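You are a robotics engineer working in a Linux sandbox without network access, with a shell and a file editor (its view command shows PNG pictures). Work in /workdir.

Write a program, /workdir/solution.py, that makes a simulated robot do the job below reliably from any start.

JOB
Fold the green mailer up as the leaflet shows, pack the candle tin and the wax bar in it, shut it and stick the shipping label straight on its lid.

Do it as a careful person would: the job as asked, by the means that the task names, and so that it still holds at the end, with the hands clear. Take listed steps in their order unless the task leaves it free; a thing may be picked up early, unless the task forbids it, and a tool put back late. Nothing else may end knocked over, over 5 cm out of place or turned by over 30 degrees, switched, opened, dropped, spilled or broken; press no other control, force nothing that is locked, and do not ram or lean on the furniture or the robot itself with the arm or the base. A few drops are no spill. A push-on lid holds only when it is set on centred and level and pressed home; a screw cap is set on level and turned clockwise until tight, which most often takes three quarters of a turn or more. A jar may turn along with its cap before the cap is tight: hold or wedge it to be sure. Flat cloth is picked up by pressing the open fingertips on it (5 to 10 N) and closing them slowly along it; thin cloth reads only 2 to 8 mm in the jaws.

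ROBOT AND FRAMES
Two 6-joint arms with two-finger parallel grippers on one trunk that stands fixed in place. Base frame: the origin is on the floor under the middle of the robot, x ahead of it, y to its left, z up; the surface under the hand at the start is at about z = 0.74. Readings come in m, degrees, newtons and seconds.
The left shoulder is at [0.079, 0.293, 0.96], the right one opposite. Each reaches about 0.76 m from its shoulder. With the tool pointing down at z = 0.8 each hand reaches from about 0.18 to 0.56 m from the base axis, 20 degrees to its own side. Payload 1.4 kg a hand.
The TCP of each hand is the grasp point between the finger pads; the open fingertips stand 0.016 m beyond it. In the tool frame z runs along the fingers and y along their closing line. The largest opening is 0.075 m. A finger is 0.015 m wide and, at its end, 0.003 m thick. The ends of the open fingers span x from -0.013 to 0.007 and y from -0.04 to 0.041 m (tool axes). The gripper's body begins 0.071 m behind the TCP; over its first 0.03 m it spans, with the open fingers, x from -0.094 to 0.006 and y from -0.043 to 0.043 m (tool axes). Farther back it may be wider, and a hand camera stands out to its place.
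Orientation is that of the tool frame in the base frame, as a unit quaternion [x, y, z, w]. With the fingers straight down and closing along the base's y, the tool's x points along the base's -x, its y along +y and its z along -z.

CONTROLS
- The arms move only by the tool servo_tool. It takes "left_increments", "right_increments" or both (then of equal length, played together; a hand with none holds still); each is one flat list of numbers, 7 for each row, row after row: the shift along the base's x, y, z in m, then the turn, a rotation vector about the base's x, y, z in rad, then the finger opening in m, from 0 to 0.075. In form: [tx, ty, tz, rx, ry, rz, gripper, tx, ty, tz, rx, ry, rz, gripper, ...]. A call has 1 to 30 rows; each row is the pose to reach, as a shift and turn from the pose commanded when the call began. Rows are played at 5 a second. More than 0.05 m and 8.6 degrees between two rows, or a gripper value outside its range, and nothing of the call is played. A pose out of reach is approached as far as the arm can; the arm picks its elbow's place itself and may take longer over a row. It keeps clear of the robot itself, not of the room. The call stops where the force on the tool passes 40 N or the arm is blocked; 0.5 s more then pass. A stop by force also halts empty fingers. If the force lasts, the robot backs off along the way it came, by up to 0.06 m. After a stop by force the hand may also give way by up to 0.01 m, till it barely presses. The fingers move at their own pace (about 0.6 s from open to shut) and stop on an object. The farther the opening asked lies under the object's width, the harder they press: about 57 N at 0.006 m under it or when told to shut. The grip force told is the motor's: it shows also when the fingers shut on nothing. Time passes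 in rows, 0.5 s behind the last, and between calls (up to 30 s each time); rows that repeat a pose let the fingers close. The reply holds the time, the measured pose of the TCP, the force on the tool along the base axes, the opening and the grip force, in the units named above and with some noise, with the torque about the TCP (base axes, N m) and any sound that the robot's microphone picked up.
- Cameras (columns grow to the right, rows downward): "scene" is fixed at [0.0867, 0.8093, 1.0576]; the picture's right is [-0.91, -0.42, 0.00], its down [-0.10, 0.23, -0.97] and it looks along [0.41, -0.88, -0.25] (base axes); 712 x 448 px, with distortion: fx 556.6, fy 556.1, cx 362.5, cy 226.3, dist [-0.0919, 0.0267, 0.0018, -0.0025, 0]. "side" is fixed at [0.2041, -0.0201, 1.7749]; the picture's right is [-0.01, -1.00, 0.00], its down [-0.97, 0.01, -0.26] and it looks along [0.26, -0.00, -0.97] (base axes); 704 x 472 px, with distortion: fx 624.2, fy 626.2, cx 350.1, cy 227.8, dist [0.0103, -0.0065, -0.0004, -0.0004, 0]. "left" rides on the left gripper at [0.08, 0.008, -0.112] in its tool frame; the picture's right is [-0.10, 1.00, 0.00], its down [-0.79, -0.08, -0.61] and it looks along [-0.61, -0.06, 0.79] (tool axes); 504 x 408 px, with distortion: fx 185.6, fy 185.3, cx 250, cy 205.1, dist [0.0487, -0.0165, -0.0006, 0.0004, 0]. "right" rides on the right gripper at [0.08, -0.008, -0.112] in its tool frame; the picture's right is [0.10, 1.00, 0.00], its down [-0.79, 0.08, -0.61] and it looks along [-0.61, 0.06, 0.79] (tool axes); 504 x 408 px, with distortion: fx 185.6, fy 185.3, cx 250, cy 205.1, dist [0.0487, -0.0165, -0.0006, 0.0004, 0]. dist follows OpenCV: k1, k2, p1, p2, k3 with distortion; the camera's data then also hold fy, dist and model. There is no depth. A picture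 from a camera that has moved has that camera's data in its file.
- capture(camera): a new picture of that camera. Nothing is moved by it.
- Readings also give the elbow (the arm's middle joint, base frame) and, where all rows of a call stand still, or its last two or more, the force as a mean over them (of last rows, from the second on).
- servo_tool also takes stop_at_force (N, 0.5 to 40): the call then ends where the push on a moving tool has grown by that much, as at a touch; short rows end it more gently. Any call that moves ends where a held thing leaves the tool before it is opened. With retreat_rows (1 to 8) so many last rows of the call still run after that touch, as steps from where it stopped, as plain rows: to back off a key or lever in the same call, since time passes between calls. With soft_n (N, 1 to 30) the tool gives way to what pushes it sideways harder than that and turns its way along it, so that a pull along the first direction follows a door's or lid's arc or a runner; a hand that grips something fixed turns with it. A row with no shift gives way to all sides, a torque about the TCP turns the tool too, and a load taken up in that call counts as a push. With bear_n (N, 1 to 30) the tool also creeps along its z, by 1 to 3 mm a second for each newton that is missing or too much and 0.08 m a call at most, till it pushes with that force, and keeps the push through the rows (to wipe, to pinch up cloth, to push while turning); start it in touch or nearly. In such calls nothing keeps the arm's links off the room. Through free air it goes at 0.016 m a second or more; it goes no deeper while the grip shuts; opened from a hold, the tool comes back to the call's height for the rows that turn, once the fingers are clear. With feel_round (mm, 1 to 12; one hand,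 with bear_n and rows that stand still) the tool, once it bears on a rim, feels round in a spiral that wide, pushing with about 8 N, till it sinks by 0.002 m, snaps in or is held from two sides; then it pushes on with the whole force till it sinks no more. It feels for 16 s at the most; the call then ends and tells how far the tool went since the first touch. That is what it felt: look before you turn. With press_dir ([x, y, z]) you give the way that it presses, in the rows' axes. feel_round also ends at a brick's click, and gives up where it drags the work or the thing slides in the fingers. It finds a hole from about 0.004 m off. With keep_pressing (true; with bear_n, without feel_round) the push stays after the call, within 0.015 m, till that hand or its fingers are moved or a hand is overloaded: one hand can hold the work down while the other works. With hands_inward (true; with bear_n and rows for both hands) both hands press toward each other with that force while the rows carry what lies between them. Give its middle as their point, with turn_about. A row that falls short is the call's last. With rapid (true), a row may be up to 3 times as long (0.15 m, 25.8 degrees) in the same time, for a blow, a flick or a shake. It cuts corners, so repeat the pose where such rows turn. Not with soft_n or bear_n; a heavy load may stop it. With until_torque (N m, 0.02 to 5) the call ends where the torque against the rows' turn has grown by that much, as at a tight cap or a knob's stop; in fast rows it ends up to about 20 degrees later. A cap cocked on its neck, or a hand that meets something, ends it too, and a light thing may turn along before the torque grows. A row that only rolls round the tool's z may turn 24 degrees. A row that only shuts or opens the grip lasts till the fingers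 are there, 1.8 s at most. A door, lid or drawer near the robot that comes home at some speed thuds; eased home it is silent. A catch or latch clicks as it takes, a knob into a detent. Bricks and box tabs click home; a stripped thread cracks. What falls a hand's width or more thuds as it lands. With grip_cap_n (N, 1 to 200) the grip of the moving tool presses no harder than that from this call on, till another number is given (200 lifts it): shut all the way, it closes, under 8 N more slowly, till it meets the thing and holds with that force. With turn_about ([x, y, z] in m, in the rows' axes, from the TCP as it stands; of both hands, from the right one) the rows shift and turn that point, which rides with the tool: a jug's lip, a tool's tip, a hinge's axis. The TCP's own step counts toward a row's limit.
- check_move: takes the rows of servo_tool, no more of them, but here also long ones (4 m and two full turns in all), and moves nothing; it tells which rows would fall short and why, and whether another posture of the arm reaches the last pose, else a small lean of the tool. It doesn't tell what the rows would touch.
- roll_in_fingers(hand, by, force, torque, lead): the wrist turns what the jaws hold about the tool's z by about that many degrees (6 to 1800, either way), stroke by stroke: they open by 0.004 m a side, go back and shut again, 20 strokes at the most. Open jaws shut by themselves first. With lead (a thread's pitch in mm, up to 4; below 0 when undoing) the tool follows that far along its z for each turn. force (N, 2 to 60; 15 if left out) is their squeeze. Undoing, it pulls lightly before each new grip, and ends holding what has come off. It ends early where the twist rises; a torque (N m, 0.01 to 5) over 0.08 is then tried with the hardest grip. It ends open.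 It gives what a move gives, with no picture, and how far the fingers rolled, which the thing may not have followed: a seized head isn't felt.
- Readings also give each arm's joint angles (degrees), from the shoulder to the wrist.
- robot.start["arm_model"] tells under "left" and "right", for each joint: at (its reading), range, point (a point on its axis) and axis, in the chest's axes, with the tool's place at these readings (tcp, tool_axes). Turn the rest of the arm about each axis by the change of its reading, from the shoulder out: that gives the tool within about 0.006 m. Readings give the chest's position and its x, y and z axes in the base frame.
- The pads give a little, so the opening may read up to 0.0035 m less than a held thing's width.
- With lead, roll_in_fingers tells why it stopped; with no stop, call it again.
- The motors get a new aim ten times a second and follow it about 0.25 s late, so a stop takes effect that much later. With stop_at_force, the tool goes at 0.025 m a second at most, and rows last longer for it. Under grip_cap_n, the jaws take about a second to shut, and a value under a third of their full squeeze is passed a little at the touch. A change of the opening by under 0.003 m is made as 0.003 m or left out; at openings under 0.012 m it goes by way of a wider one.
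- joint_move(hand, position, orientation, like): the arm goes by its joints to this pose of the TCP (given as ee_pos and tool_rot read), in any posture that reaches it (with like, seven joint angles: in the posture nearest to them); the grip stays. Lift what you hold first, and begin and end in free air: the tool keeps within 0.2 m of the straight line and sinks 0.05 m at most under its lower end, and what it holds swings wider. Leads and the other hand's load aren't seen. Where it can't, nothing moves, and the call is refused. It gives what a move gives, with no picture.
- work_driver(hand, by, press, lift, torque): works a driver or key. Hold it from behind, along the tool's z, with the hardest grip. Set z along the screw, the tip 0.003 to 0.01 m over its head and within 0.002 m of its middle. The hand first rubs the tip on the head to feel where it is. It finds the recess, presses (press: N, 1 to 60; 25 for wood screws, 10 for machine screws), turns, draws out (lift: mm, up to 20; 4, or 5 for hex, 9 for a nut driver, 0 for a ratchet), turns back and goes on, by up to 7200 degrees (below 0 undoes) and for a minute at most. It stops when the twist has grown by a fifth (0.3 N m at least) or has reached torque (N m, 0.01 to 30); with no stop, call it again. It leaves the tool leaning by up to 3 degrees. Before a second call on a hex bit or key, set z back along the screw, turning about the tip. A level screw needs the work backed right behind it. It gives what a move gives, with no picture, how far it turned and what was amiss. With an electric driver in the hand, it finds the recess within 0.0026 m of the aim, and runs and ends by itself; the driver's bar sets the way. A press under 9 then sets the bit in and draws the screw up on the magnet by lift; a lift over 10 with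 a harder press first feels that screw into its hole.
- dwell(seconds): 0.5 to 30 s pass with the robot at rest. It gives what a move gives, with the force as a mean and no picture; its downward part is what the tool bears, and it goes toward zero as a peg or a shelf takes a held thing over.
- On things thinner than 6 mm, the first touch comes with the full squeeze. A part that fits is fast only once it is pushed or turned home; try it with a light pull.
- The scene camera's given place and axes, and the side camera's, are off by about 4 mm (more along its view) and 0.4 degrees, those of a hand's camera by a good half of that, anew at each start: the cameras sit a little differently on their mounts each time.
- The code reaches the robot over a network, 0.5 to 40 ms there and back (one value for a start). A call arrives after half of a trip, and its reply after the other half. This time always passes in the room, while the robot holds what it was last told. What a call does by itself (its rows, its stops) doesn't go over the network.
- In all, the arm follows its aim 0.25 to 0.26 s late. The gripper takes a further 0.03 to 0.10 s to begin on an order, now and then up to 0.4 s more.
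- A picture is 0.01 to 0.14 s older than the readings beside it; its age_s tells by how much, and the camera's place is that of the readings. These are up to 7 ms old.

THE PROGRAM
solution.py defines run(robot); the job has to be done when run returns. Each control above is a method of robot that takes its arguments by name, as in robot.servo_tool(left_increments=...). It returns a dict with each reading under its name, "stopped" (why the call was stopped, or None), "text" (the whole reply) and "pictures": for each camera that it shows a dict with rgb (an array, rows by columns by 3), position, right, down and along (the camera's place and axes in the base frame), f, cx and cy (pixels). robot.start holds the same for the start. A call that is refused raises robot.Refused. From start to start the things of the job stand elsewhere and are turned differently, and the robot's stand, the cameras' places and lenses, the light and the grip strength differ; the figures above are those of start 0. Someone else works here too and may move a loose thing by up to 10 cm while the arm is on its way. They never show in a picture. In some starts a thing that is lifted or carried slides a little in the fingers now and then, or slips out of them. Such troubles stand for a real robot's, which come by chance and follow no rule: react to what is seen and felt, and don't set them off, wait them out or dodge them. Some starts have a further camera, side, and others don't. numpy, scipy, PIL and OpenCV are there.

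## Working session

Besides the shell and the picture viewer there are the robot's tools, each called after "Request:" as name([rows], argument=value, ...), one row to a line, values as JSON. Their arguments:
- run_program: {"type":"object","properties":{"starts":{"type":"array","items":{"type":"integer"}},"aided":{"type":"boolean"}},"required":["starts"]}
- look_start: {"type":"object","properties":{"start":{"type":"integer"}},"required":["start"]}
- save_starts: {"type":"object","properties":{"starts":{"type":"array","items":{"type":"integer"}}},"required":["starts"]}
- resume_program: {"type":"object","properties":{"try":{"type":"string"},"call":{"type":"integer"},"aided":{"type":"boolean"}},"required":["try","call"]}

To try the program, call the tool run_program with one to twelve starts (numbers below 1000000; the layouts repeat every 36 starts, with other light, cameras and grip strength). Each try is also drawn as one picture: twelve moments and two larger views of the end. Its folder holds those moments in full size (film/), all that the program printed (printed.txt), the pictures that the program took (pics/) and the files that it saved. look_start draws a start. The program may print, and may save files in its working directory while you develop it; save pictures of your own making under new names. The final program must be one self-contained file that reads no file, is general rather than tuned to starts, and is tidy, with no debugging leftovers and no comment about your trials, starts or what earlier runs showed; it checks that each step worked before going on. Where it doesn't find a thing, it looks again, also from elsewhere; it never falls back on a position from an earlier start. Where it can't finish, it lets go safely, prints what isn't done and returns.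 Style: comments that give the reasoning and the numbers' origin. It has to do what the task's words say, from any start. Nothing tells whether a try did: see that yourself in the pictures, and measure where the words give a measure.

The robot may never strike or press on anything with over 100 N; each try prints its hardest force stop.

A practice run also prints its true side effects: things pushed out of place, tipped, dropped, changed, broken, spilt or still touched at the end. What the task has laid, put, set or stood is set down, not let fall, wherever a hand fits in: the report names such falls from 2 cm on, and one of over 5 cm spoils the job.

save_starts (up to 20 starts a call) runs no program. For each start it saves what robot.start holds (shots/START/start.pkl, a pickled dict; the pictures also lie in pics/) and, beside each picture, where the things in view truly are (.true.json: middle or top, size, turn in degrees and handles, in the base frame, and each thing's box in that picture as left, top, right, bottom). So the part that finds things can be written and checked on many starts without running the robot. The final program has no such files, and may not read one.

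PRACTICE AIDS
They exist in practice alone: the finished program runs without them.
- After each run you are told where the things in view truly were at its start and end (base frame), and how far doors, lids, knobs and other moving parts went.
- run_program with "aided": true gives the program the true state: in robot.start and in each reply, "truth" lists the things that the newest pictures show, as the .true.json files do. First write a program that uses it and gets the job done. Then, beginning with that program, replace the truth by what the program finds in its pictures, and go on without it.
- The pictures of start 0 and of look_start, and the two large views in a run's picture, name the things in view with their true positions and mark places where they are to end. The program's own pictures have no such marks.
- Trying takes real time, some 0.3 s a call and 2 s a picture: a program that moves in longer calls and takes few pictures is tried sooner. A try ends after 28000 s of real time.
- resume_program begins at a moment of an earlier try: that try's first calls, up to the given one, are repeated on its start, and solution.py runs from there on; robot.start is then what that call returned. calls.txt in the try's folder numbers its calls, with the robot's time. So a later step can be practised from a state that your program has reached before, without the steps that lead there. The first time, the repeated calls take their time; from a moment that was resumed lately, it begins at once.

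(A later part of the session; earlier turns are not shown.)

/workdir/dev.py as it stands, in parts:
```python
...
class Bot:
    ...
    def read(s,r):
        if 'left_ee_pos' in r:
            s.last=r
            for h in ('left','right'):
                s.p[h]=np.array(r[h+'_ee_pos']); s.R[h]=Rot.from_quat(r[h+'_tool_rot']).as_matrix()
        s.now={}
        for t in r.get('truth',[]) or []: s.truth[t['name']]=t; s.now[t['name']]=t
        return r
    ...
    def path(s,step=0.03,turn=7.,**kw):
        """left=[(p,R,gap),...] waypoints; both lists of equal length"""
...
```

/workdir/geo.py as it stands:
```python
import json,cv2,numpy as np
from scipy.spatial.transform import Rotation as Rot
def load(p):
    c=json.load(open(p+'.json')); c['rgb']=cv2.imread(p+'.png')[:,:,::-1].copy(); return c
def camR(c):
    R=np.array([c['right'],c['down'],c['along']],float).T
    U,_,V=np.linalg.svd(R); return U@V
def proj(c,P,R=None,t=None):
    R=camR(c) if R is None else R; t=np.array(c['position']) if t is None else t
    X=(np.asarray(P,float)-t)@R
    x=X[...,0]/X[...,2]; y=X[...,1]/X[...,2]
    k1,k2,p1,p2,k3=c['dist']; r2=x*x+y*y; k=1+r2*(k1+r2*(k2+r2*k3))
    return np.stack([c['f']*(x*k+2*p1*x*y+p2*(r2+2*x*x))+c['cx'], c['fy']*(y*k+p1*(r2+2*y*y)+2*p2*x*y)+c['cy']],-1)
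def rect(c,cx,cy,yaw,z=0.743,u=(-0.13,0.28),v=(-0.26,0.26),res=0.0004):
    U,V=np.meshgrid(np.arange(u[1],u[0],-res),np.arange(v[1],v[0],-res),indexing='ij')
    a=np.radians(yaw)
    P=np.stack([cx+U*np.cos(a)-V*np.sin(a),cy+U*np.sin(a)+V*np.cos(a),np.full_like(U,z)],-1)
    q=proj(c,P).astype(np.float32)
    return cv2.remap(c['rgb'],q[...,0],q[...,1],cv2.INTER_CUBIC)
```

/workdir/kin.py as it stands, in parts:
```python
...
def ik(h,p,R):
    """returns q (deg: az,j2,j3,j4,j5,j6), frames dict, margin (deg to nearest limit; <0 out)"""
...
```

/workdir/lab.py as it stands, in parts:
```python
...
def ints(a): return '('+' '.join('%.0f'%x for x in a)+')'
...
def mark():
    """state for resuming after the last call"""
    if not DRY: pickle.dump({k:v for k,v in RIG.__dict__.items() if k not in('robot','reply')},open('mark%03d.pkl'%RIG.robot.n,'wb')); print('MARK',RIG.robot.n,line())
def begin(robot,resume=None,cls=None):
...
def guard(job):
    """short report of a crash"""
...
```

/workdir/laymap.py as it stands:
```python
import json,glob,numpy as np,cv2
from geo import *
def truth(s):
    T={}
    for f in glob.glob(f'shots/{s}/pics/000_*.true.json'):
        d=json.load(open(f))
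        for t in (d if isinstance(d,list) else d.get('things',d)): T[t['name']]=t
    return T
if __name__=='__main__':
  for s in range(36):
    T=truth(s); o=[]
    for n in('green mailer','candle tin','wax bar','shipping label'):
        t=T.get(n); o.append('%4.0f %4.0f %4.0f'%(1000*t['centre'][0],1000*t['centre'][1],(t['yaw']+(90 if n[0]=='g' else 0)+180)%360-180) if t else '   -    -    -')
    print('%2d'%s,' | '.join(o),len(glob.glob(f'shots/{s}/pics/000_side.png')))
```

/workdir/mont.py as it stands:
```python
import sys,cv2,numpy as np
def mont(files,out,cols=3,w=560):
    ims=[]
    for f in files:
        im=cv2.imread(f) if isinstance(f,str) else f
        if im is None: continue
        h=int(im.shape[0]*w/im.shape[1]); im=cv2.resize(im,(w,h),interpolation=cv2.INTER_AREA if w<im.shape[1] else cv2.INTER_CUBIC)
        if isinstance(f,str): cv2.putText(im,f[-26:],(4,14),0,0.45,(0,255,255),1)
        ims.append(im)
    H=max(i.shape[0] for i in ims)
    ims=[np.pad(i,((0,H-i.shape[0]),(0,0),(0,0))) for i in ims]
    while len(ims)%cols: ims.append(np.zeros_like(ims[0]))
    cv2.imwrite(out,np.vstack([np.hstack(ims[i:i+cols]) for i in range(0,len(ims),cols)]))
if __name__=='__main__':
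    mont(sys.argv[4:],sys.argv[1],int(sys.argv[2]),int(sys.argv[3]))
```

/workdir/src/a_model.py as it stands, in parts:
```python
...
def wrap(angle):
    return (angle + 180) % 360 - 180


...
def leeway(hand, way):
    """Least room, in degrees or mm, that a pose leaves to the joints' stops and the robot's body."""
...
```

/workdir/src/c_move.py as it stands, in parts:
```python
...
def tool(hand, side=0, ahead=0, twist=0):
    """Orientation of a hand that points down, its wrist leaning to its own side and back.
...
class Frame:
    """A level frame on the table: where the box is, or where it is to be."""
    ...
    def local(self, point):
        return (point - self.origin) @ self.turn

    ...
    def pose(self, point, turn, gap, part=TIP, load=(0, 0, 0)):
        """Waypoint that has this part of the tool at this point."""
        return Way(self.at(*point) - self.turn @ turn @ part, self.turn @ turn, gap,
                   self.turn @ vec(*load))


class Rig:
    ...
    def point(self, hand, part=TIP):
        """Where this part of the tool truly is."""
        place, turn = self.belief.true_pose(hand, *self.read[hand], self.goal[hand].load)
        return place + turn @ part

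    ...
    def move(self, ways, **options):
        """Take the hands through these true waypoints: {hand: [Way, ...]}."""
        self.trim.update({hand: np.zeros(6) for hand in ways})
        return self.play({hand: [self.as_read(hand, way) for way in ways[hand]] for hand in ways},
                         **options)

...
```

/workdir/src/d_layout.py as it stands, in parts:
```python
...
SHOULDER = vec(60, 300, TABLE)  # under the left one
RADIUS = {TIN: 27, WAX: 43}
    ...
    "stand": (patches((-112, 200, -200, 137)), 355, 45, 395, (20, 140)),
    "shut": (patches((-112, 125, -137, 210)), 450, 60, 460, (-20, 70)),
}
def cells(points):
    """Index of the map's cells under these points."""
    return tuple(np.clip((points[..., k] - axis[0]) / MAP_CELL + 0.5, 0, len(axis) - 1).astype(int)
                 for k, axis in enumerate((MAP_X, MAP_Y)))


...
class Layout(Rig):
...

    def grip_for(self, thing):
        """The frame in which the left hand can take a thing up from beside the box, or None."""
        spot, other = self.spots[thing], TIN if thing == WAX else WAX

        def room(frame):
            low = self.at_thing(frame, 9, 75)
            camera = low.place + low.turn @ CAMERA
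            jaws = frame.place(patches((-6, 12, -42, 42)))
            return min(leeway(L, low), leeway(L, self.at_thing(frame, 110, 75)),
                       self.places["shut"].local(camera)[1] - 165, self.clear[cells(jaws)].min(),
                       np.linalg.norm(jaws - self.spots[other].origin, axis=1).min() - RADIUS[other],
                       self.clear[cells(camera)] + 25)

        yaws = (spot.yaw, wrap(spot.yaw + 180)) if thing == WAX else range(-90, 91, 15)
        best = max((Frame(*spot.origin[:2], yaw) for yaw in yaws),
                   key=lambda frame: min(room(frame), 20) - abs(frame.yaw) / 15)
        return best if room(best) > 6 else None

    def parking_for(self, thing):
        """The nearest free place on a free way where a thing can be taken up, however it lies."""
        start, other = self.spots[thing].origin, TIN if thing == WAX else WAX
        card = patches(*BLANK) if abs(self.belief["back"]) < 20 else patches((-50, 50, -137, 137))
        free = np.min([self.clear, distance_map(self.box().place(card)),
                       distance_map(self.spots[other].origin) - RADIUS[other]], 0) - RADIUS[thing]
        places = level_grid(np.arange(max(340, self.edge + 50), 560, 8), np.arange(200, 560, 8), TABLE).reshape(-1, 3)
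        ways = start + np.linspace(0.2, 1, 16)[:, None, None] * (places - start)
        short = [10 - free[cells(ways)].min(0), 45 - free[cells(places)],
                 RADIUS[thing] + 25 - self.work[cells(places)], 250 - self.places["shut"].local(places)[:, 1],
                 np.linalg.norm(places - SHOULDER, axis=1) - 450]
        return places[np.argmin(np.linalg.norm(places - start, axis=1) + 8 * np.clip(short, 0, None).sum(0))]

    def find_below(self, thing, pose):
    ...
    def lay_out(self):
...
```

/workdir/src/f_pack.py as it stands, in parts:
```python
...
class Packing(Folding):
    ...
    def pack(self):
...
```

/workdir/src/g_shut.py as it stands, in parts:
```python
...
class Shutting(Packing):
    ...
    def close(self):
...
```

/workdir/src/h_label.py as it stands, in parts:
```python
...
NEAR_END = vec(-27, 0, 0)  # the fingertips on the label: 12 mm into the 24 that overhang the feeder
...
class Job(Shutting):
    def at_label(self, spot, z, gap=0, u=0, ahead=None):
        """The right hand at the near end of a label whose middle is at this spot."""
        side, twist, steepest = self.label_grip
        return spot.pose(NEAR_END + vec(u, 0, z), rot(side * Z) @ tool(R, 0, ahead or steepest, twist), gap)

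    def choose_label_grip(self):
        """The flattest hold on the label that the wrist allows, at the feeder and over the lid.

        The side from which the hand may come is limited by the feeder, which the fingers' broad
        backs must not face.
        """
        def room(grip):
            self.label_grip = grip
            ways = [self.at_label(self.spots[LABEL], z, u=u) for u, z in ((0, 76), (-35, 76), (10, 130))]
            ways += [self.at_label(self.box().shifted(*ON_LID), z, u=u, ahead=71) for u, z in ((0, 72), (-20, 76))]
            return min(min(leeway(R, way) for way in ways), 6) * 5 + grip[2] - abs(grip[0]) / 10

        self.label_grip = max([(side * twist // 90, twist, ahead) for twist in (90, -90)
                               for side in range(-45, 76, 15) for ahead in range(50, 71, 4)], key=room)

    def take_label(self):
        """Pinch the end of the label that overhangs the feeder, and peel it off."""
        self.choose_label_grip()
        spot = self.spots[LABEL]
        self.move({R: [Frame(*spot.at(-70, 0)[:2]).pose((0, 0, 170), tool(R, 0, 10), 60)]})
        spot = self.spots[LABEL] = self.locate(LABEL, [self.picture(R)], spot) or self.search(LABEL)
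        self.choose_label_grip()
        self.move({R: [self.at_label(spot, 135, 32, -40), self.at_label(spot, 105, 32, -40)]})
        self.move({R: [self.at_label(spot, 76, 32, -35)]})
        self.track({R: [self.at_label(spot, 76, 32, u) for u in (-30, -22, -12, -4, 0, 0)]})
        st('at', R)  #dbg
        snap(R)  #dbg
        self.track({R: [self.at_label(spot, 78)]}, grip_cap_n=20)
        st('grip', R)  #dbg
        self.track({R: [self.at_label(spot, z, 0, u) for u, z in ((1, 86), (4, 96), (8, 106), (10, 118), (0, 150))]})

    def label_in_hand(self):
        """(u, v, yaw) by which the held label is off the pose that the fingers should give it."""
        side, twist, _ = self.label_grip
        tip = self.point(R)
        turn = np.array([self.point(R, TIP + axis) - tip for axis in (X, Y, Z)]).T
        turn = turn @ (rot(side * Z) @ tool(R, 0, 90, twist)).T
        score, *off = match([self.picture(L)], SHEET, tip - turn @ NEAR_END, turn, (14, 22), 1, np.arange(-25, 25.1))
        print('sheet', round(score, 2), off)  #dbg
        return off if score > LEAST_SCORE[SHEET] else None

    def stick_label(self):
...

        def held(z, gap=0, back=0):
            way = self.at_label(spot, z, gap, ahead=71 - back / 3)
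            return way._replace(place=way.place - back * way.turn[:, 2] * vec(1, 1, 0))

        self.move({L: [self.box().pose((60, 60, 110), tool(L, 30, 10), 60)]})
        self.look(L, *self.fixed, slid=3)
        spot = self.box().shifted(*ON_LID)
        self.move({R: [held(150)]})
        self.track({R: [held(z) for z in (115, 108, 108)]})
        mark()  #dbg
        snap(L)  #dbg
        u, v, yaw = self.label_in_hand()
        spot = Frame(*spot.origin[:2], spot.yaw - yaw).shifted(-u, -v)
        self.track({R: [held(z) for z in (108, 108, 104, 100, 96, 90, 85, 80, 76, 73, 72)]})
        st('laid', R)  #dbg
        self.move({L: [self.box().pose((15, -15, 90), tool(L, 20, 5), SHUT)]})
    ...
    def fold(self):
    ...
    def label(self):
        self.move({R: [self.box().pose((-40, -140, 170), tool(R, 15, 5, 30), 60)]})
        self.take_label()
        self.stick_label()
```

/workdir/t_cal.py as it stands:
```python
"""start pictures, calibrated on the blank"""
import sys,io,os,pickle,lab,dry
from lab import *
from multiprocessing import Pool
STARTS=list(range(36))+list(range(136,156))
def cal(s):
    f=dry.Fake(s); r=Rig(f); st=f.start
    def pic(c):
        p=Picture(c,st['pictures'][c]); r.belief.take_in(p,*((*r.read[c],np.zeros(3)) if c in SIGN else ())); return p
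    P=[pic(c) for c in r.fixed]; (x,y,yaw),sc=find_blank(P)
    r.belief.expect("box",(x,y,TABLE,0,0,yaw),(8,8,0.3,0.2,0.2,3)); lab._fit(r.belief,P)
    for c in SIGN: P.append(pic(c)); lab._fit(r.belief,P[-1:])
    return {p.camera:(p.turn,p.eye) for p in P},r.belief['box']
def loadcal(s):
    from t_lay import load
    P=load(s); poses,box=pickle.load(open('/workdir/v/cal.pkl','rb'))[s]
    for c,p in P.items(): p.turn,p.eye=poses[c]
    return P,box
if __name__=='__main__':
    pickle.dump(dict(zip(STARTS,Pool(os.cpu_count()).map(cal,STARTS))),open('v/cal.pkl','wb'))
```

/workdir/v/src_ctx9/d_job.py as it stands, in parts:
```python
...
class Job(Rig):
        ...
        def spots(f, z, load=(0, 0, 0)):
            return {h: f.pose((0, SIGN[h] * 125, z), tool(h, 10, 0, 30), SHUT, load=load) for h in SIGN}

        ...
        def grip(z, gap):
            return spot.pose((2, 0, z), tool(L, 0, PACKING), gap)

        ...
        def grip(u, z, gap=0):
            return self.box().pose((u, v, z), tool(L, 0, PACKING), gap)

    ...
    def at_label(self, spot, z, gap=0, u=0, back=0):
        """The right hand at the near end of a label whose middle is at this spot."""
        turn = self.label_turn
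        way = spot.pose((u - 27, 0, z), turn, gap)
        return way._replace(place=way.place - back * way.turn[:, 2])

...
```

```bash
cd /workdir && cat > /tmp/t.py <<'E'
import sys; sys.path.insert(0,'/workdir')
from lab import *
import kin
def w(x,y,yaw,z,lean=37): return Frame(x,y,yaw).pose((0,0,z),tool(L,0,lean),75)
print('yaw',list(range(-150,151,15)))
for x,y in((330,300),(400,300),(450,300),(500,300),(400,420),(460,420),(560,400)):
    print(x,y,*['%3.0f'%min(leeway(L,w(x,y,a,z)) for z in(9,110)) for a in range(-150,151,15)])
for a in(-90,90,-60):
  for z in(9,110): W=w(450,360,a,z); print(a,z,kin.ik('left',W.place/1000,W.turn)[0],leeway(L,W))
E
python3 /tmp/t.py
```

```text
yaw [-150, -135, -120, -105, -90, -75, -60, -45, -30, -15, 0, 15, 30, 45, 60, 75, 90, 105, 120, 135, 150]
330 300 -43 -32 -20  -7   9  27  46  57  37  21  15  21  37  57  46  27   9  -7 -20 -32 -43
400 300 -42 -31 -18  -4  13  31  50  58  66  65  63  65  66  58  50  31  13  -4 -18 -31 -42
450 300 -41 -30 -17  -2  15  33  52  59  67  71  69  71  67  59  52  33  15  -2 -17 -30 -41
500 300 -41 -32 -18  -1  16  33  49  59  67  77  75  77  67  59  49  33  16  -1 -18 -32 -41
400 420 -55 -45 -34 -22  -8   8  26  45  57  64  69  65  66  69  61  54  37  19   2 -14 -27
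460 420 -53 -42 -31 -18  -3  13  32  49  58  66  75  72  74  68  60  52  36  17   0 -15 -28
560 400 -101 -91 -76 -55 -28  -1  25  43  57  66  72  73  70  62  51  35  14 -13 -42 -66 -84
-90 9 [ 19.1  49.2  88.   56.5 -34.7 113.4] 4.605068774989462
-90 110 [ 19.1  39.5  80.3  74.  -34.7 113.4] 4.605068774989462
90 9 [ -2.2  42.3 101.   38.4  37.  -92.7] 25.288434903751494
90 110 [ -2.2  31.2  93.4  57.   37.  -92.7] 25.288434903751494
-60 9 [ 19.5  37.7 109.7  24.7 -36.3  76.9] 41.08913970732807
-60 110 [ 19.5  25.5 102.3  44.3 -36.3  76.9] 41.08913970732807
```

```bash
cd /workdir && python3 - <<'E'
d=open('src/d_layout.py').read()
d=d.replace('''    def grip_for(self, thing):
        """The frame in which the left hand can take a thing up from beside the box, or None."""
        spot, other = self.spots[thing], TIN if thing == WAX else WAX
''','''    def grip_for(self, thing, spot=None):
        """The frame in which the left hand can take a thing up from beside the box, or None."""
        spot, other = spot or self.spots[thing], TIN if thing == WAX else WAX
''').replace('''yaws = (spot.yaw, wrap(spot.yaw + 180))''','''yaws = (wrap(spot.yaw), wrap(spot.yaw + 180))''').replace('return best if room(best) > 6 else None','return best if room(best) > 4 else None')
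d=d.replace('''        """The nearest free place on a free way where a thing can be taken up, however it lies."""''','''        """The nearest free place on a free way where a thing can be taken up, even if it turns a little."""''')
d=d.replace('''                 RADIUS[thing] + 25 - self.work[cells(places)], 250 - self.places["shut"].local(places)[:, 1],
                 np.linalg.norm(places - SHOULDER, axis=1) - 450]
        return places[np.argmin(np.linalg.norm(places - start, axis=1) + 8 * np.clip(short, 0, None).sum(0))]
''','''                 RADIUS[thing] + 25 - self.work[cells(places)], np.linalg.norm(places - SHOULDER, axis=1) - 490]
        places = places[np.argsort(np.linalg.norm(places - start, axis=1) + 8 * np.clip(short, 0, None).sum(0))]
        for place in places:
            if all(self.grip_for(thing, Frame(place[0], place[1] - 12, self.spots[thing].yaw + turn)) for turn in (-12, 12)):
                return place
        return places[0]
''').replace('''450, 60, 460, (-20, 70))''','''450, 60, 460, (-30, 30))''')
open('src/d_layout.py','w').write(d)
E
time python3 t_plan.py f "range(36)" 2>&1 | sed 's/edge.* sh(/sh(/' | tail -40
```

```text
0 sh(450 30)116 shoves 2 c(351 291)>(346 352) w(488 309)>(490 377) (-15, 90, 70) stick_label:-3arm dab:-7arm
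1 sh(450 30)160 shoves 1 c(321 145)>(339 303) (0, 90, 70) stick_label:-2arm dab:-9arm
2 sh(450 15)120 shoves 1 w(546 280)>(539 338) (15, -90, 70) 
3 sh(450 30)28 shoves 1 w(567 325)>(524 375) (-30, 90, 70) change_hands:-6bl let_go:-4br leave:-6arm stick_label:-8arm dab:-13arm
4 sh(450 30)124 shoves 2 c(568 266)>(531 305) w(467 167)>(414 359) (0, 90, 70) stick_label:-2arm dab:-9arm
5 sh(350 30)-25 shoves 1 w(517 379)>(511 425) (-30, 90, 66) change_hands:-6bl let_go:-4br pack:-1bl put_in:-8bl take_label:-17jr stick_label:-37arm dab:-13arm
6 sh(450 -30)104 shoves 2 c(416 229)>(418 328) w(512 225)>(539 338) (60, 90, 70) take_label:-55jr stick_label:-56jr
7 sh(450 30)52 shoves 2 c(512 335)>(543 384) w(416 380)>(409 424) (0, 90, 70) stick_label:-2arm dab:-9arm
8 sh(450 -30)80 shoves 2 c(459 214)>(403 319) w(654 278)>(524 340) (45, -90, 50) 
9 sh(450 30)100 shoves 1 w(709 394)>(494 462) (0, 90, 70) stick_label:-2arm dab:-9arm
10 sh(450 30)64 shoves 0 (15, -90, 70) steer:-5jr latch:-5jr
11 sh(450 20)105 shoves 2 c(528 185)>(526 298) w(439 279)>(424 360) (30, -90, 50) take_label:-8br
12 sh(450 30)141 shoves 1 w(643 379)>(481 472) (0, 90, 70) stick_label:-2arm dab:-9arm
13 sh(450 5)54 shoves 1 w(571 271)>(528 353) (0, 90, 70) stick_label:-2arm dab:-9arm
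14 sh(450 30)52 shoves 2 c(378 300)>(379 376) w(522 187)>(536 378) (-15, 90, 70) stick_label:-3arm dab:-7arm
15 sh(450 30)104 shoves 0 (-30, 90, 70) leave:-6arm stick_label:-8arm dab:-13arm
16 sh(450 20)196 shoves 1 w(482 201)>(545 313) (0, 90, 70) take_label:-28jr stick_label:-2arm dab:-9arm
17 sh(450 30)116 shoves 1 w(452 159)>(475 329) (-15, 90, 70) stick_label:-3arm dab:-7arm
18 sh(450 30)156 shoves 0 (0, 90, 70) stick_label:-2arm dab:-9arm
19 sh(450 -10)20 shoves 1 w(308 245)>(346 303) (-15, 90, 54) take_label:-4jr stick_label:-3arm dab:-7arm
20 sh(450 -5)108 shoves 1 c(532 243)>(510 361) (-15, 90, 70) stick_label:-3arm dab:-7arm
21 sh(450 30)73 shoves 1 w(569 405)>(515 396) (0, 90, 70) take_label:-9jr stick_label:-2arm dab:-9arm
22 sh(450 20)160 shoves 2 c(447 192)>(443 297) w(591 188)>(536 329) (0, 90, 70) stick_label:-2arm dab:-9arm
23 sh(450 30)152 shoves 1 w(410 361)>(367 378) (15, -90, 70) 
24 sh(450 30)8 shoves 0 (15, -90, 70) change_hands:-6bl let_go:-4br
25 sh(450 -30)108 shoves 1 w(414 225)>(394 257) (0, 90, 70) stick_label:-2arm dab:-9arm
26 sh(450 25)60 shoves 1 w(411 292)>(446 425) (15, -90, 70) change_hands:-6bl let_go:-4br
27 sh(450 30)41 shoves 0 (0, 90, 70) stick_label:-2arm dab:-9arm
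28 sh(450 30)160 shoves 1 w(644 167)>(455 341) (0, 90, 70) stick_label:-2arm dab:-9arm
29 sh(450 -10)32 shoves 1 c(387 238)>(369 375) (0, 90, 70) stick_label:-2arm dab:-9arm
30 sh(450 30)12 shoves 0 (0, 90, 70) change_hands:-1bl stick_label:-2arm dab:-9arm
31 sh(450 -10)121 shoves 2 c(453 238)>(396 327) w(627 271)>(527 325) (-30, 90, 70) leave:-12arm stick_label:-8arm dab:-13arm
32 sh(450 30)34 shoves 1 w(681 177)>(520 414) (0, 90, 70) stick_label:-2arm dab:-9arm
33 sh(450 30)108 shoves 0 (0, 90, 70) stick_label:-2arm dab:-9arm
34 sh(450 30)68 shoves 0 (0, 90, 70) stick_label:-2arm dab:-9arm
35 sh(450 30)212 shoves 2 c(451 144)>(451 305) w(645 107)>(527 384) (0, 90, 70) stick_label:-2arm dab:-9arm
real	0m36.956s
user	1m3.828s
sys	0m1.027s
```

```bash
cd /workdir && cat > /tmp/t.py <<'E'
import sys; sys.path.insert(0,'/workdir')
from lab import *
from laymap import truth
r=Job.__new__(Job)
def best(ways_of,side,tw):
    hs=[h for h in range(42,76,4) if min(leeway(R,w) for w in ways_of((side,tw,h)))>3]
    return max(hs) if hs else 0
sides=range(-75,61,15); print('side',list(sides))
for s in (0,3,4,5,6,7,8,11,15,16,17,19,21,22,24,26):
    t=truth(s).get('shipping label'); f=Frame(1000*t['centre'][0],1000*t['centre'][1],t['yaw']+90)
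    def ways(g): r.label_grip=g; return [r.at_label(f,z,u=u) for u,z in((0,76),(-30,76),(10,115))]
    print('%2d'%s,ints([*f.origin[:2],f.yaw]),' '.join('%2d'%best(ways,a,-90) for a in sides),'|',' '.join('%2d'%best(ways,-a,90) for a in sides))
for x,y in((450,30),(450,-30),(420,0)):
    f=Frame(x,y-20)
    def ways(g): r.label_grip=g; return [r.at_label(f,z,u=u) for u,z in((0,72),(-20,76),(0,108))]
    print('box',x,y,'     ',' '.join('%2d'%best(ways,a,-90) for a in sides),'|',' '.join('%2d'%best(ways,-a,90) for a in sides))
E
python3 /tmp/t.py
```

```text
side [-75, -60, -45, -30, -15, 0, 15, 30, 45, 60]
 0 (538 -319 3)  0  0 74 70 66 70 74 74 74 74 |  0  0  0 74 66 66 70 74 74 74
 3 (455 -239 9)  0  0  0  0 54 58 66 74 74 74 |  0  0  0  0 54 54 62 74 74 74
 4 (548 -305 -34)  0  0  0  0  0 74 70 70 70 74 | 74 70 70 70 74 74 74 74 50  0
 5 (504 -110 -24)  0  0  0  0  0  0 74 70 70 70 | 70 70 70 74 74 74 74 58  0  0
 6 (354 -375 15)  0  0  0  0  0 42 50 46 54 62 |  0  0  0  0  0  0  0 42 50 46
 7 (453 -261 -32)  0  0  0  0  0  0 58 54 62 66 |  0 54 54 62 74 74 74 74 62 42
 8 (354 -405 32)  0  0  0  0 46 54 54 66 54 42 |  0  0  0  0  0  0  0  0 42 54
11 (362 -444 -4)  0  0 42  0  0  0 42 54 54 58 |  0  0  0  0  0  0 46 54 54 74
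15 (477 -394 -15)  0  0  0 66 62 62 66 74 74 74 |  0  0  0 66 62 62 70 74 74 74
16 (641 -398 8)  0 74 74 74 74 74 74 74 74  0 |  0  0  0  0 74 74 74 74 74 74
17 (505 -394 28) 70 66 66 70 74 74 74 74 46  0 |  0  0  0  0  0  0 70 66 66 70
19 (370 -384 -11)  0  0  0 42  0  0 42 50 62 66 |  0  0  0  0  0 46 54 62 74 74
21 (628 -242 -6)  0  0  0 74 74 74 74 74 74 74 |  0  0 74 74 74 74 74 74 74  0
22 (586 -436 7)  0 74 74 74 74 74 74 74 74  0 |  0  0  0  0 74 74 74 74 74 74
24 (477 -217 29)  0  0 66 62 66 70 74 74 74 70 |  0  0  0  0 70 62 62 66 74 74
26 (444 -267 23)  0  0 54 54 54 70 74 74 74 70 |  0  0  0  0  0 54 54 54 70 74
box 450 30        0  0  0  0  0 74 74 70 70 74 | 74 70 70 74 74 74 74 74  0  0
box 450 -30        0  0  0  0  0 70 70 66 70 74 | 74 70 66 66 66 74 74 74 66  0
box 420 0        0  0  0  0  0  0 58 66 66 74 | 70 66 58 54 58 62 74 74 54  0
```

```bash
cd /workdir && python3 - <<'E'
d=open('src/h_label.py').read()
d=d.replace('''        side, twist, steepest = self.label_grip
        return spot.pose(NEAR_END + vec(u, 0, z), rot(side * Z) @ tool(R, 0, ahead or steepest, twist), gap)''','''        side, flattest = self.label_grip
        return spot.pose(NEAR_END + vec(u, 0, z), rot(side * Z) @ tool(R, 0, ahead or flattest, -90), gap)''')
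d=d.replace('''((0, 76), (-35, 76), (10, 130))]''','''((0, 76), (-30, 76), (10, 115))]''')
d=d.replace('''* 5 + grip[2] - abs(grip[0]) / 10''','''* 5 + grip[1] - abs(grip[0] - 20) / 5''')
d=d.replace('''max([(side * twist // 90, twist, ahead) for twist in (90, -90)
                               for side in range(-45, 76, 15) for ahead in range(50, 71, 4)], key=room)''','''max([(side, ahead) for side in range(10, 46, 5) for ahead in range(46, 71, 4)], key=room)''')
d=d.replace('''        The side from which the hand may come is limited by the feeder, which the fingers' broad
        backs must not face.''','''        The hand may come from up to 45 degrees to the right; beyond that the fingers' broad backs
        would meet the feeder.''')
d=d.replace('''        self.choose_label_grip()
        spot = self.spots[LABEL]
        self.move({R: [Frame(*spot.at(-70, 0)[:2]).pose((0, 0, 170), tool(R, 0, 10), 60)]})''','''        spot = self.spots[LABEL]
        self.move({R: [Frame(*spot.at(-50, 0)[:2]).pose((0, 0, 150), tool(R, 0, 20, -20), 60)]})''')
d=d.replace('''[self.at_label(spot, 135, 32, -40), self.at_label(spot, 105, 32, -40)]})
        self.move({R: [self.at_label(spot, 76, 32, -35)]})''','''[self.at_label(spot, 125, 32, -25, self.label_grip[1] - 10), self.at_label(spot, 100, 32, -30),
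                       self.at_label(spot, 76, 32, -30)]})''')
d=d.replace('((1, 86), (4, 96), (8, 106), (10, 118), (0, 150))','((1, 86), (4, 96), (8, 106), (10, 118), (10, 130))')
d=d.replace('side, twist, _ = self.label_grip\n        tip','side, tip').replace('side, tip = self.point(R)','side, tip = self.label_grip[0], self.point(R)').replace('tool(R, 0, 90, twist)','tool(R, 0, 90, -90)')
d=d.replace('self.move({R: [held(150)]})','self.move({R: [self.at_label(spot, 135)]})')
open('src/h_label.py','w').write(d)
E
time python3 t_plan.py f "range(36)" 2>&1 | sed 's/edge.* sh(/sh(/; s/shoves[^(]*\(([^)]*)>([^)]*) *[cw]* *\)*/ /' | grep ':' | tail -40
cat > solution.py <<'E'
import sys; sys.path.insert(0,'/workdir')
from lab import *
def run(robot):
    r=begin(robot)
    def job():
        r.lay_out(); mark(); r.fold(); r.pack(); r.close(); r.label()
    guard(job)
E
```

```text
3 sh(450 30)28  (25, 70) change_hands:-6bl let_go:-4br
5 sh(350 30)-25  (45, 70) change_hands:-6bl let_go:-4br pack:-1bl put_in:-8bl stick_label:-24br dab:-11br
6 sh(450 -30)104  (45, 54) take_label:-9br
10 sh(450 30)64  (20, 70) steer:-5jr latch:-5jr
11 sh(450 20)105  (40, 50) take_label:-7br
19 sh(450 -10)20  (45, 62) take_label:-11br
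24 sh(450 30)8  (20, 70) change_hands:-6bl let_go:-4br
26 sh(450 25)60  (20, 70) change_hands:-6bl let_go:-4br
30 sh(450 30)12  (20, 70) change_hands:-1bl
real	0m34.634s
user	1m1.405s
sys	0m0.996s
```

```bash
cd /workdir && python3 - <<'E'
d=open('src/h_label.py').read()
d=d.replace('''        self.move({R: [Frame(*spot.at(-50, 0)[:2]).pose((0, 0, 150), tool(R, 0, 20, -20), 60)]})''','''        x, y, _ = spot.at(-50, 0)
        self.move({R: [Frame(max(x, 345), y).pose((0, 0, 150), tool(R, 0, 20, -20), 60)]})''')
open('src/h_label.py','w').write(d)
E
```

```text
(no output)
```

Request:
run_program(starts=[0,9,35,29], aided=true)

```text
start 0: the program ran to its end; ended at 304 s after 330 calls; force stops 9, the hardest at 48 N; side effects: sp mailer front is still touched; sp mailer right front ear is still touched; sp mailer right side is still touched; sp mailer right inner is still touched; picture: runs/086_start0/film.png
truly, at the start (base frame, m): green mailer middle [0.432, -0.019, 0.741], turned -91.0 degrees; candle tin middle [0.351, 0.291, 0.75], turned -88.0 degrees; green mailer inside top [0.436, -0.02, 0.743], turned -91.0 degrees; wax bar middle [0.488, 0.309, 0.749], turned -94.0 degrees; shipping label middle [0.538, -0.319, 0.815], turned -87.0 degrees; green mailer right front ear middle [0.354, -0.128, 0.741], turned to -0.0 degrees (shut 90.0, open 0.0); green mailer front wall middle [0.354, -0.018, 0.741], turned to 0.0 degrees (shut 90.0, open 0.0); green mailer left inner wall middle [0.435, 0.174, 0.741], turned to -0.0 degrees (shut 90.0, open 0.0); green mailer left front ear middle [0.358, 0.092, 0.741], turned to -0.0 degrees (shut 90.0, open 0.0); green mailer left wall top middle [0.435, 0.14, 0.741], turned to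 -0.0 degrees (shut 90.0, open 0.0); green mailer left outer wall middle [0.434, 0.106, 0.741], turned to -0.0 degrees (shut 90.0, open 0.0); green mailer right outer wall middle [0.43, -0.144, 0.741], turned to -0.0 degrees (shut 90.0, open 0.0); green mailer right wall top middle [0.43, -0.179, 0.741], turned to -0.0 degrees (shut 90.0, open 0.0); green mailer right inner wall middle [0.429, -0.213, 0.741], turned to -0.0 degrees (shut 90.0, open 0.0); green mailer left back ear middle [0.51, 0.089, 0.741], turned to 0.0 degrees (shut 90.0, open 0.0); green mailer right back ear middle [0.507, -0.131, 0.741], turned to 0.0 degrees (shut 90.0, open 0.0)
truly, at the end (base frame, m): green mailer middle [0.445, 0.118, 0.742], turned -85.0 degrees; candle tin middle [0.553, 0.3, 0.75], turned -88.0 degrees; green mailer inside top [0.449, 0.118, 0.744], turned -85.0 degrees; wax bar middle [0.425, 0.37, 0.749], turned -93.0 degrees; shipping label middle [0.538, -0.319, 0.815], turned -87.0 degrees; green mailer left front ear middle [0.406, 0.205, 0.774], turned to 89.3 degrees (shut 90.0, open 0.0); green mailer right front ear middle [0.415, 0.039, 0.773], turned to 134.1 degrees (shut 90.0, open 0.0); green mailer right wall top middle [0.451, 0.033, 0.805], turned to 82.8 degrees (shut 90.0, open 0.0); green mailer right inner wall middle [0.448, 0.066, 0.804], turned to 6.8 degrees (shut 90.0, open 0.0); green mailer left wall top middle [0.436, 0.208, 0.806], turned to 81.0 degrees (shut 90.0, open 0.0); green mailer left inner wall middle [0.437, 0.204, 0.776], turned to 98.3 degrees (shut 90.0, open 0.0); green mailer left outer wall middle [0.436, 0.211, 0.774], turned to 89.5 degrees (shut 90.0, open 0.0); green mailer right outer wall middle [0.452, 0.027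, 0.774], turned to 94.0 degrees (shut 90.0, open 0.0); green mailer front wall middle [0.394, 0.113, 0.772], turned to 82.7 degrees (shut 90.0, open 0.0); green mailer right back ear middle [0.504, 0.035, 0.779], turned to 95.3 degrees (shut 90.0, open 0.0); green mailer left back ear middle [0.489, 0.212, 0.779], turned to 89.0 degrees (shut 90.0, open 0.0)
truly, parts that move: green mailer right front ear turns from 90 (shut) to 0 (open) degrees: -0 at the start, -0 to 148.6 on the way, 134.1 at the end; green mailer front wall turns from 90 (shut) to 0 (open) degrees: 0 at the start, -27.6 to 112.6 on the way, 82.7 at the end; green mailer left inner wall turns from 90 (shut) to 0 (open) degrees: -0 at the start, -0 to 108.8 on the way, 98.3 at the end; green mailer left front ear turns from 90 (shut) to 0 (open) degrees: -0 at the start, -0 to 160 on the way, 89.3 at the end; green mailer left wall top turns from 90 (shut) to 0 (open) degrees: -0 at the start, -0 to 101.2 on the way, 81 at the end; green mailer left outer wall turns from 90 (shut) to 0 (open) degrees: -0 at the start, -0 to 90.3 on the way, 89.5 at the end; green mailer right outer wall turns from 90 (shut) to 0 (open) degrees: -0 at the start, -7 to 94.4 on the way, 94 at the end; green mailer right wall top turns from 90 (shut) to 0 (open) degrees: -0 at the start, -0 to 83.2 on the way, 82.8 at the end

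start 9: the program ran to its end; ended at 330 s after 388 calls; force stops 1, the hardest at 40 N; side effects: none; picture: runs/086_start9/film.png
truly, at the start (base frame, m): green mailer middle [0.513, -0.048, 0.741], turned 105.0 degrees; candle tin middle [0.45, 0.362, 0.75], turned -122.0 degrees; green mailer inside top [0.51, -0.049, 0.743], turned 105.0 degrees; wax bar middle [0.709, 0.394, 0.749], turned -113.0 degrees; shipping label middle [0.62, -0.273, 0.815], turned -96.0 degrees; green mailer tuck flap middle [0.294, -0.109, 0.741], turned to -0.0 degrees (shut 90.0, open 0.0); green mailer right lid wing middle [0.337, 0.012, 0.741], turned to 0.0 degrees (shut 90.0, open 0.0); green mailer lid middle [0.364, -0.089, 0.741], turned to -0.0 degrees (shut 90.0, open 0.0); green mailer right back ear middle [0.41, 0.038, 0.741], turned to 0.0 degrees (shut 90.0, open 0.0); green mailer right inner wall middle [0.462, 0.139, 0.741], turned to -0.0 degrees (shut 90.0, open 0.0); green mailer left lid wing middle [0.393, -0.19, 0.741], turned to 0.0 degrees (shut 90.0, open 0.0); green mailer right wall top middle [0.471, 0.106, 0.741], turned to -0.0 degrees (shut 90.0, open 0.0); green mailer back wall middle [0.438, -0.069, 0.741], turned to -0.0 degrees (shut 90.0, open 0.0); green mailer right outer wall middle [0.48, 0.072, 0.741], turned to -0.0 degrees (shut 90.0, open 0.0); green mailer left back ear middle [0.469, -0.175, 0.741], turned to 0.0 degrees (shut 90.0, open 0.0); green mailer right front ear middle [0.558, 0.078, 0.741], turned to -0.0 degrees (shut 90.0, open 0.0)
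truly, at the end (base frame, m): green mailer middle [0.399, 0.018, 0.742], turned -171.0 degrees; candle tin middle [0.45, 0.362, 0.75], turned -122.0 degrees; green mailer inside top [0.4, 0.014, 0.743], turned -171.0 degrees; wax bar middle [0.716, 0.395, 0.749], turned -114.0 degrees; shipping label middle [0.62, -0.273, 0.815], turned -96.0 degrees; green mailer front wall middle [0.387, 0.095, 0.742], turned to 0.0 degrees (shut 90.0, open 0.0); green mailer back wall middle [0.411, -0.059, 0.742], turned to -0.0 degrees (shut 90.0, open 0.0); green mailer left back ear middle [0.52, -0.04, 0.742], turned to 0.1 degrees (shut 90.0, open 0.0); green mailer lid middle [0.423, -0.134, 0.742], turned to 0.0 degrees (shut 90.0, open 0.0); green mailer left lid wing middle [0.526, -0.117, 0.742], turned to 0.1 degrees (shut 90.0, open 0.0); green mailer left front ear middle [0.496, 0.111, 0.742], turned to 0.1 degrees (shut 90.0, open 0.0); green mailer left outer wall middle [0.522, 0.038, 0.742], turned to 0.0 degrees (shut 90.0, open 0.0); green mailer right front ear middle [0.278, 0.077, 0.742], turned to 0.1 degrees (shut 90.0, open 0.0); green mailer left wall top middle [0.557, 0.043, 0.742], turned to -0.0 degrees (shut 90.0, open 0.0); green mailer right back ear middle [0.302, -0.074, 0.742], turned to 0.1 degrees (shut 90.0, open 0.0); green mailer tuck flap middle [0.434, -0.206, 0.742], turned to -0.0 degrees (shut 90.0, open 0.0)
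truly, parts that move: green mailer tuck flap turns from 90 (shut) to 0 (open) degrees: -0 at the start, -0 to -0 on the way, -0 at the end; green mailer right lid wing turns from 90 (shut) to 0 (open) degrees: 0 at the start, 0 to 0.2 on the way, 0.1 at the end; green mailer lid turns from 90 (shut) to 0 (open) degrees: -0 at the start, -0 to 0.1 on the way, 0 at the end; green mailer right back ear turns from 90 (shut) to 0 (open) degrees: 0 at the start, 0 to 0.1 on the way, 0.1 at the end; green mailer right inner wall turns from 90 (shut) to 0 (open) degrees: -0 at the start, -0 to -0 on the way, 0 at the end; green mailer left lid wing turns from 90 (shut) to 0 (open) degrees: 0 at the start, 0 to 0.1 on the way, 0.1 at the end; green mailer right wall top turns from 90 (shut) to 0 (open) degrees: -0 at the start, -0 to -0 on the way, 0 at the end; green mailer back wall turns from 90 (shut) to 0 (open) degrees: -0 at the start, -0 to -0 on the way, -0 at the end

start 35: the program ran to its end; ended at 285 s after 316 calls; force stops 3, the hardest at 53 N; side effects: sp mailer front is still touched; sp mailer left inner is still touched; sp mailer left back ear is still touched; picture: runs/086_start35/film.png
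truly, at the start (base frame, m): green mailer middle [0.426, -0.141, 0.741], turned -95.0 degrees; candle tin middle [0.451, 0.144, 0.75], turned 176.0 degrees; green mailer inside top [0.43, -0.141, 0.743], turned -95.0 degrees; wax bar middle [0.645, 0.107, 0.749], turned -23.0 degrees; shipping label middle [0.602, -0.388, 0.815], turned -101.0 degrees; green mailer right front ear middle [0.341, -0.245, 0.741], turned to -0.0 degrees (shut 90.0, open 0.0); green mailer front wall middle [0.349, -0.135, 0.741], turned to -0.0 degrees (shut 90.0, open 0.0); green mailer right outer wall middle [0.416, -0.266, 0.741], turned to -0.0 degrees (shut 90.0, open 0.0); green mailer right wall top middle [0.413, -0.3, 0.741], turned to -0.0 degrees (shut 90.0, open 0.0); green mailer right inner wall middle [0.41, -0.334, 0.741], turned to -0.0 degrees (shut 90.0, open 0.0); green mailer right back ear middle [0.493, -0.257, 0.741], turned to 0.0 degrees (shut 90.0, open 0.0); green mailer back wall middle [0.504, -0.148, 0.741], turned to -0.0 degrees (shut 90.0, open 0.0); green mailer left front ear middle [0.359, -0.025, 0.741], turned to -0.0 degrees (shut 90.0, open 0.0); green mailer left outer wall middle [0.437, -0.017, 0.741], turned to -0.0 degrees (shut 90.0, open 0.0); green mailer right lid wing middle [0.571, -0.258, 0.741], turned to 0.0 degrees (shut 90.0, open 0.0); folded teal t-shirt middle [0.542, 0.535, 0.771], turned -89.0 degrees
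truly, at the end (base frame, m): green mailer middle [0.365, -0.039, 0.746], turned -94.0 degrees; candle tin middle [0.44, 0.296, 0.75], turned 177.0 degrees; green mailer inside top [0.369, -0.039, 0.748], turned -94.0 degrees; wax bar middle [0.554, 0.315, 0.749], turned -22.0 degrees; shipping label middle [0.602, -0.388, 0.815], turned -101.0 degrees; green mailer left inner wall middle [0.37, 0.099, 0.78], turned to -8.2 degrees (shut 90.0, open 0.0); green mailer left wall top middle [0.376, 0.115, 0.75], turned to 124.8 degrees (shut 90.0, open 0.0); green mailer left outer wall middle [0.375, 0.086, 0.747], turned to -0.0 degrees (shut 90.0, open 0.0); green mailer left front ear middle [0.332, 0.067, 0.773], turned to 49.3 degrees (shut 90.0, open 0.0); green mailer front wall middle [0.309, -0.035, 0.768], turned to 79.8 degrees (shut 90.0, open 0.0); green mailer right front ear middle [0.307, -0.145, 0.767], turned to 16.1 degrees (shut 90.0, open 0.0); green mailer left back ear middle [0.422, 0.055, 0.789], turned to 66.6 degrees (shut 90.0, open 0.0); green mailer right outer wall middle [0.356, -0.164, 0.744], turned to 0.2 degrees (shut 90.0, open 0.0); green mailer back wall middle [0.43, -0.044, 0.778], turned to 43.7 degrees (shut 90.0, open 0.0); green mailer right wall top middle [0.354, -0.198, 0.744], turned to 1.1 degrees (shut 90.0, open 0.0); green mailer left lid wing middle [0.478, 0.056, 0.844], turned to 13.5 degrees (shut 90.0, open 0.0)
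truly, parts that move: green mailer right front ear turns from 90 (shut) to 0 (open) degrees: -0 at the start, -0 to 46.2 on the way, 16.1 at the end; green mailer front wall turns from 90 (shut) to 0 (open) degrees: -0 at the start, -28.2 to 112.7 on the way, 79.8 at the end; green mailer right outer wall turns from 90 (shut) to 0 (open) degrees: -0 at the start, -7 to 0.7 on the way, 0.2 at the end; green mailer right wall top turns from 90 (shut) to 0 (open) degrees: -0 at the start, -0 to 5.4 on the way, 1.1 at the end; green mailer right inner wall turns from 90 (shut) to 0 (open) degrees: -0 at the start, -0 to 0.2 on the way, 0.1 at the end; green mailer right back ear turns from 90 (shut) to 0 (open) degrees: 0 at the start, 0 to 0 on the way, 0 at the end; green mailer back wall turns from 90 (shut) to 0 (open) degrees: -0 at the start, -0 to 121.8 on the way, 43.7 at the end; green mailer left front ear turns from 90 (shut) to 0 (open) degrees: -0 at the start, -0 to 87.6 on the way, 49.3 at the end

start 29: the program ran to its end; ended at 130 s after 151 calls; force stops 0; side effects: sp mailer is still touched; picture: runs/086_start29/film.png
truly, at the start (base frame, m): green mailer middle [0.378, -0.041, 0.741], turned -112.0 degrees; candle tin middle [0.387, 0.238, 0.75], turned 162.0 degrees; green mailer inside top [0.382, -0.043, 0.743], turned -112.0 degrees; wax bar middle [0.492, 0.373, 0.749], turned -102.0 degrees; shipping label middle [0.52, -0.3, 0.815], turned -106.0 degrees; green mailer right outer wall middle [0.331, -0.157, 0.741], turned to -0.0 degrees (shut 90.0, open 0.0); green mailer right front ear middle [0.266, -0.115, 0.741], turned to -0.0 degrees (shut 90.0, open 0.0); green mailer right wall top middle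 [0.318, -0.19, 0.741], turned to -0.0 degrees (shut 90.0, open 0.0); green mailer right inner wall middle [0.306, -0.221, 0.741], turned to -0.0 degrees (shut 90.0, open 0.0); green mailer front wall middle [0.306, -0.012, 0.741], turned to 0.0 degrees (shut 90.0, open 0.0); green mailer right back ear middle [0.408, -0.172, 0.741], turned to 0.0 degrees (shut 90.0, open 0.0); green mailer left front ear middle [0.348, 0.089, 0.741], turned to -0.0 degrees (shut 90.0, open 0.0); green mailer back wall middle [0.45, -0.071, 0.741], turned to -0.0 degrees (shut 90.0, open 0.0); green mailer left wall top middle [0.437, 0.107, 0.741], turned to -0.0 degrees (shut 90.0, open 0.0); green mailer left outer wall middle [0.424, 0.075, 0.741], turned to -0.0 degrees (shut 90.0, open 0.0); green mailer left inner wall middle [0.45, 0.138, 0.741], turned to -0.0 degrees (shut 90.0, open 0.0)
truly, at the end (base frame, m): green mailer middle [0.36, -0.042, 0.741], turned -94.0 degrees; candle tin middle [0.363, 0.365, 0.75], turned 163.0 degrees; green mailer inside top [0.364, -0.042, 0.743], turned -94.0 degrees; wax bar middle [0.492, 0.373, 0.749], turned -102.0 degrees; shipping label middle [0.52, -0.3, 0.815], turned -106.0 degrees; green mailer right front ear middle [0.276, -0.146, 0.746], turned to 11.6 degrees (shut 90.0, open 0.0); green mailer back wall middle [0.438, -0.047, 0.742], turned to 0.0 degrees (shut 90.0, open 0.0); green mailer front wall middle [0.282, -0.037, 0.741], turned to 0.0 degrees (shut 90.0, open 0.0); green mailer left outer wall middle [0.368, 0.083, 0.742], turned to 0.0 degrees (shut 90.0, open 0.0); green mailer left back ear middle [0.443, 0.063, 0.742], turned to 0.0 degrees (shut 90.0, open 0.0); green mailer left front ear middle [0.291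, 0.073, 0.742], turned to 0.0 degrees (shut 90.0, open 0.0); green mailer right outer wall middle [0.351, -0.167, 0.742], turned to 0.0 degrees (shut 90.0, open 0.0); green mailer left wall top middle [0.371, 0.117, 0.742], turned to -0.0 degrees (shut 90.0, open 0.0); green mailer right wall top middle [0.349, -0.202, 0.742], turned to -0.0 degrees (shut 90.0, open 0.0); green mailer lid middle [0.514, -0.053, 0.742], turned to -0.0 degrees (shut 90.0, open 0.0); green mailer right back ear middle [0.428, -0.157, 0.742], turned to 0.0 degrees (shut 90.0, open 0.0)
truly, parts that move: green mailer right outer wall turns from 90 (shut) to 0 (open) degrees: -0 at the start, -0 to -0 on the way, 0 at the end; green mailer right front ear turns from 90 (shut) to 0 (open) degrees: -0 at the start, -0 to 37.3 on the way, 11.6 at the end; green mailer right wall top turns from 90 (shut) to 0 (open) degrees: -0 at the start, -0 to -0 on the way, -0 at the end; green mailer right inner wall turns from 90 (shut) to 0 (open) degrees: -0 at the start, -0 to -0 on the way, -0 at the end; green mailer front wall turns from 90 (shut) to 0 (open) degrees: 0 at the start, 0 to 0.3 on the way, 0 at the end; green mailer right back ear turns from 90 (shut) to 0 (open) degrees: 0 at the start, 0 to 0 on the way, 0 at the end; green mailer left front ear turns from 90 (shut) to 0 (open) degrees: -0 at the start, -0 to -0 on the way, 0 at the end; green mailer back wall turns from 90 (shut) to 0 (open) degrees: -0 at the start, -0 to -0 on the way, 0 at the end
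```

```bash
cd /workdir && wc runs/086*/log.txt && cut -c1-170 runs/086_start9/log.txt | sed 's/  */ /g' | head -60
```

```text
  121  1686  7833 runs/086_start0/log.txt
   53   733  3421 runs/086_start29/log.txt
  110  1564  7295 runs/086_start35/log.txt
   99  1241  5717 runs/086_start9/log.txt
  383  5224 24266 total
 see 5 fit_blank:66 584 err(1 2 0 -0 0 1) (513 -48 -0 0 -165)
 see 5 fit_blank:66 307 err(1 3 0 -0 0 0) 
 see 5 fit_blank:66 288 err(1 0 0 -0 0 0) 
 see 10 fit_blank:66 636 err(1 0 0 -0 0 0) 
 see 10 fit_blank:66 215 err(1 1 0 -0 -0 0) 
 see 10 fit_blank:66 273 err(1 0 0 -0 -0 0) 
 saw 10 can 1.66 (449 356 0) err(-1 -6 0)
 saw 10 wax 1.84 (709 394 67) err(0 0 0)
 saw 10 lab 4.61 (624 -272 -5) err(4 1 1)
plan edge 348 tu(420 10)23 fl(440 10)72 ba(365 10)82 le(405 10)57 ri(405 15)56 st(395 40)48 sh(450 30)100
 saw 12 wax 0.55 (717 401 67) err(8 7 0)
shoved 30 l(-153 -467 10) lag(-1 0 3) F(7 -1 3) g4/0N | 
 saw 34 wax 0.00 (512 419 78) err(-198 25 11)
 saw 36 wax 0.00 (665 371 42) err(-45 -23 -25)
 saw 42 wax 0.89 (710 393 67) err(0 -1 0)
 saw 44 wax 0.55 (719 402 67) err(9 8 0)
shoved 63 l(-148 -468 11) lag(16 1 17) F(6 0 1) g3/0N | 
 saw 67 wax 0.00 (507 419 78) err(-205 24 11)
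 saw 69 wax 0.00 (660 413 66) err(-52 18 -1)
 saw 75 wax 0.86 (712 393 67) err(0 -2 0)
 saw 77 wax 0.54 (720 399 67) err(8 4 0)
shoved 95 l(-148 -468 11) lag(16 2 17) F(5 1 1) g3/0N | 
 saw 99 wax 0.00 (508 419 78) err(-205 24 11)
 saw 101 wax 0.00 (661 404 -90) err(-52 9 23)
 saw 107 wax 0.87 (713 393 66) err(0 -2 -1)
 saw 109 wax 0.54 (721 401 67) err(8 6 0)
shoved 128 l(-150 -467 11) lag(14 1 17) F(5 1 1) g4/0N | 
 saw 132 wax 0.00 (510 419 78) err(-205 24 12)
 saw 134 wax 0.00 (657 410 66) err(-58 15 0)
 saw 140 wax 0.83 (714 394 66) err(-1 -1 0)
 saw 142 wax 0.53 (722 402 67) err(7 7 1)
 STOP 160 shove:208 (left hand): force on tool passed its limit at 40
shoved 160 l(-292 -404 8) lag(0 0 0) F(-7 -1 2) g3/0N | 
 saw 164 wax 0.19 (718 401 -98) err(2 6 16)
MARK 164 lay_out:269
 see 169 fit_blank:66 517 err(1 0 0 -0 -0 0) 
 see 169 fit_blank:66 202 err(1 0 0 -0 -0 0) 
 see 169 fit_blank:66 218 err(1 1 1 -0 -0 0) 
drag 182 l(-16 -136 8) lag(-1 11 5) F(4 -6 14) g2/0N r(18 9 5) lag(-3 -2 1) F(2 -7 15) g3/1N | (501 -2 -0 0 -165)
 see 188 fit_blank:66 524 err(1 1 -1 0 0 0) (501 1 0 0 -165)
 see 188 fit_blank:66 221 err(1 1 -1 -0 0 0) 
 see 188 fit_blank:66 203 err(1 1 -0 -0 0 0) 
 see 193 fit_blank:66 522 err(1 1 -0 -0 0 0) 
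 see 193 fit_blank:66 193 err(1 1 -0 -0 0 0) 
 see 193 fit_blank:66 237 err(1 1 -0 -0 0 0) 
drag 204 l(32 -115 5) lag(-2 9 6) F(8 0 16) g2/0N r(1 28 5) lag(-2 -8 0) F(-5 -6 8) g3/0N | (487 37 -0 0 -142)
 see 210 fit_blank:66 497 err(1 1 -1 -0 -0 -0) (482 43 0 0 -141)
 see 210 fit_blank:66 228 err(1 1 -1 -0 -0 -0) 
 see 210 fit_blank:66 170 err(1 1 -1 -0 -0 -0) 
 see 215 fit_blank:66 535 err(1 1 -1 -0 -0 -0) 
 see 215 fit_blank:66 207 err(2 1 -1 -0 -0 -0) 
 see 215 fit_blank:66 210 err(2 1 -1 -0 -0 -0) 
drag 229 l(-22 -70 5) lag(-27 6 5) F(11 6 20) g3/3N r(37 62 3) lag(-4 -2 0) F(-8 -4 9) g3/0N | (468 39 -0 0 -127) wax(-434 -16)
 see 235 fit_blank:66 493 err(2 1 -0 -0 0 1) (462 39 0 0 -125) wax(-437 4)
 see 235 fit_blank:66 234 err(2 1 -0 -0 0 1) 
 see 235 fit_blank:66 158 err(2 1 -0 -0 -0 1) 
 see 240 fit_blank:66 538 err(2 1 -0 -0 0 1) 
 see 240 fit_blank:66 182 err(2 1 -0 -0 -0 1) 
 see 240 fit_blank:66 178 err(2 1 -0 -0 0 1) 
drag 254 l(-48 -50 5) lag(-31 7 5) F(13 4 21) g3/4N r(48 51 3) lag(-2 -1 0) F(-7 -3 8) g3/0N | (456 35 -0 0 -118) wax(-440 61)
```

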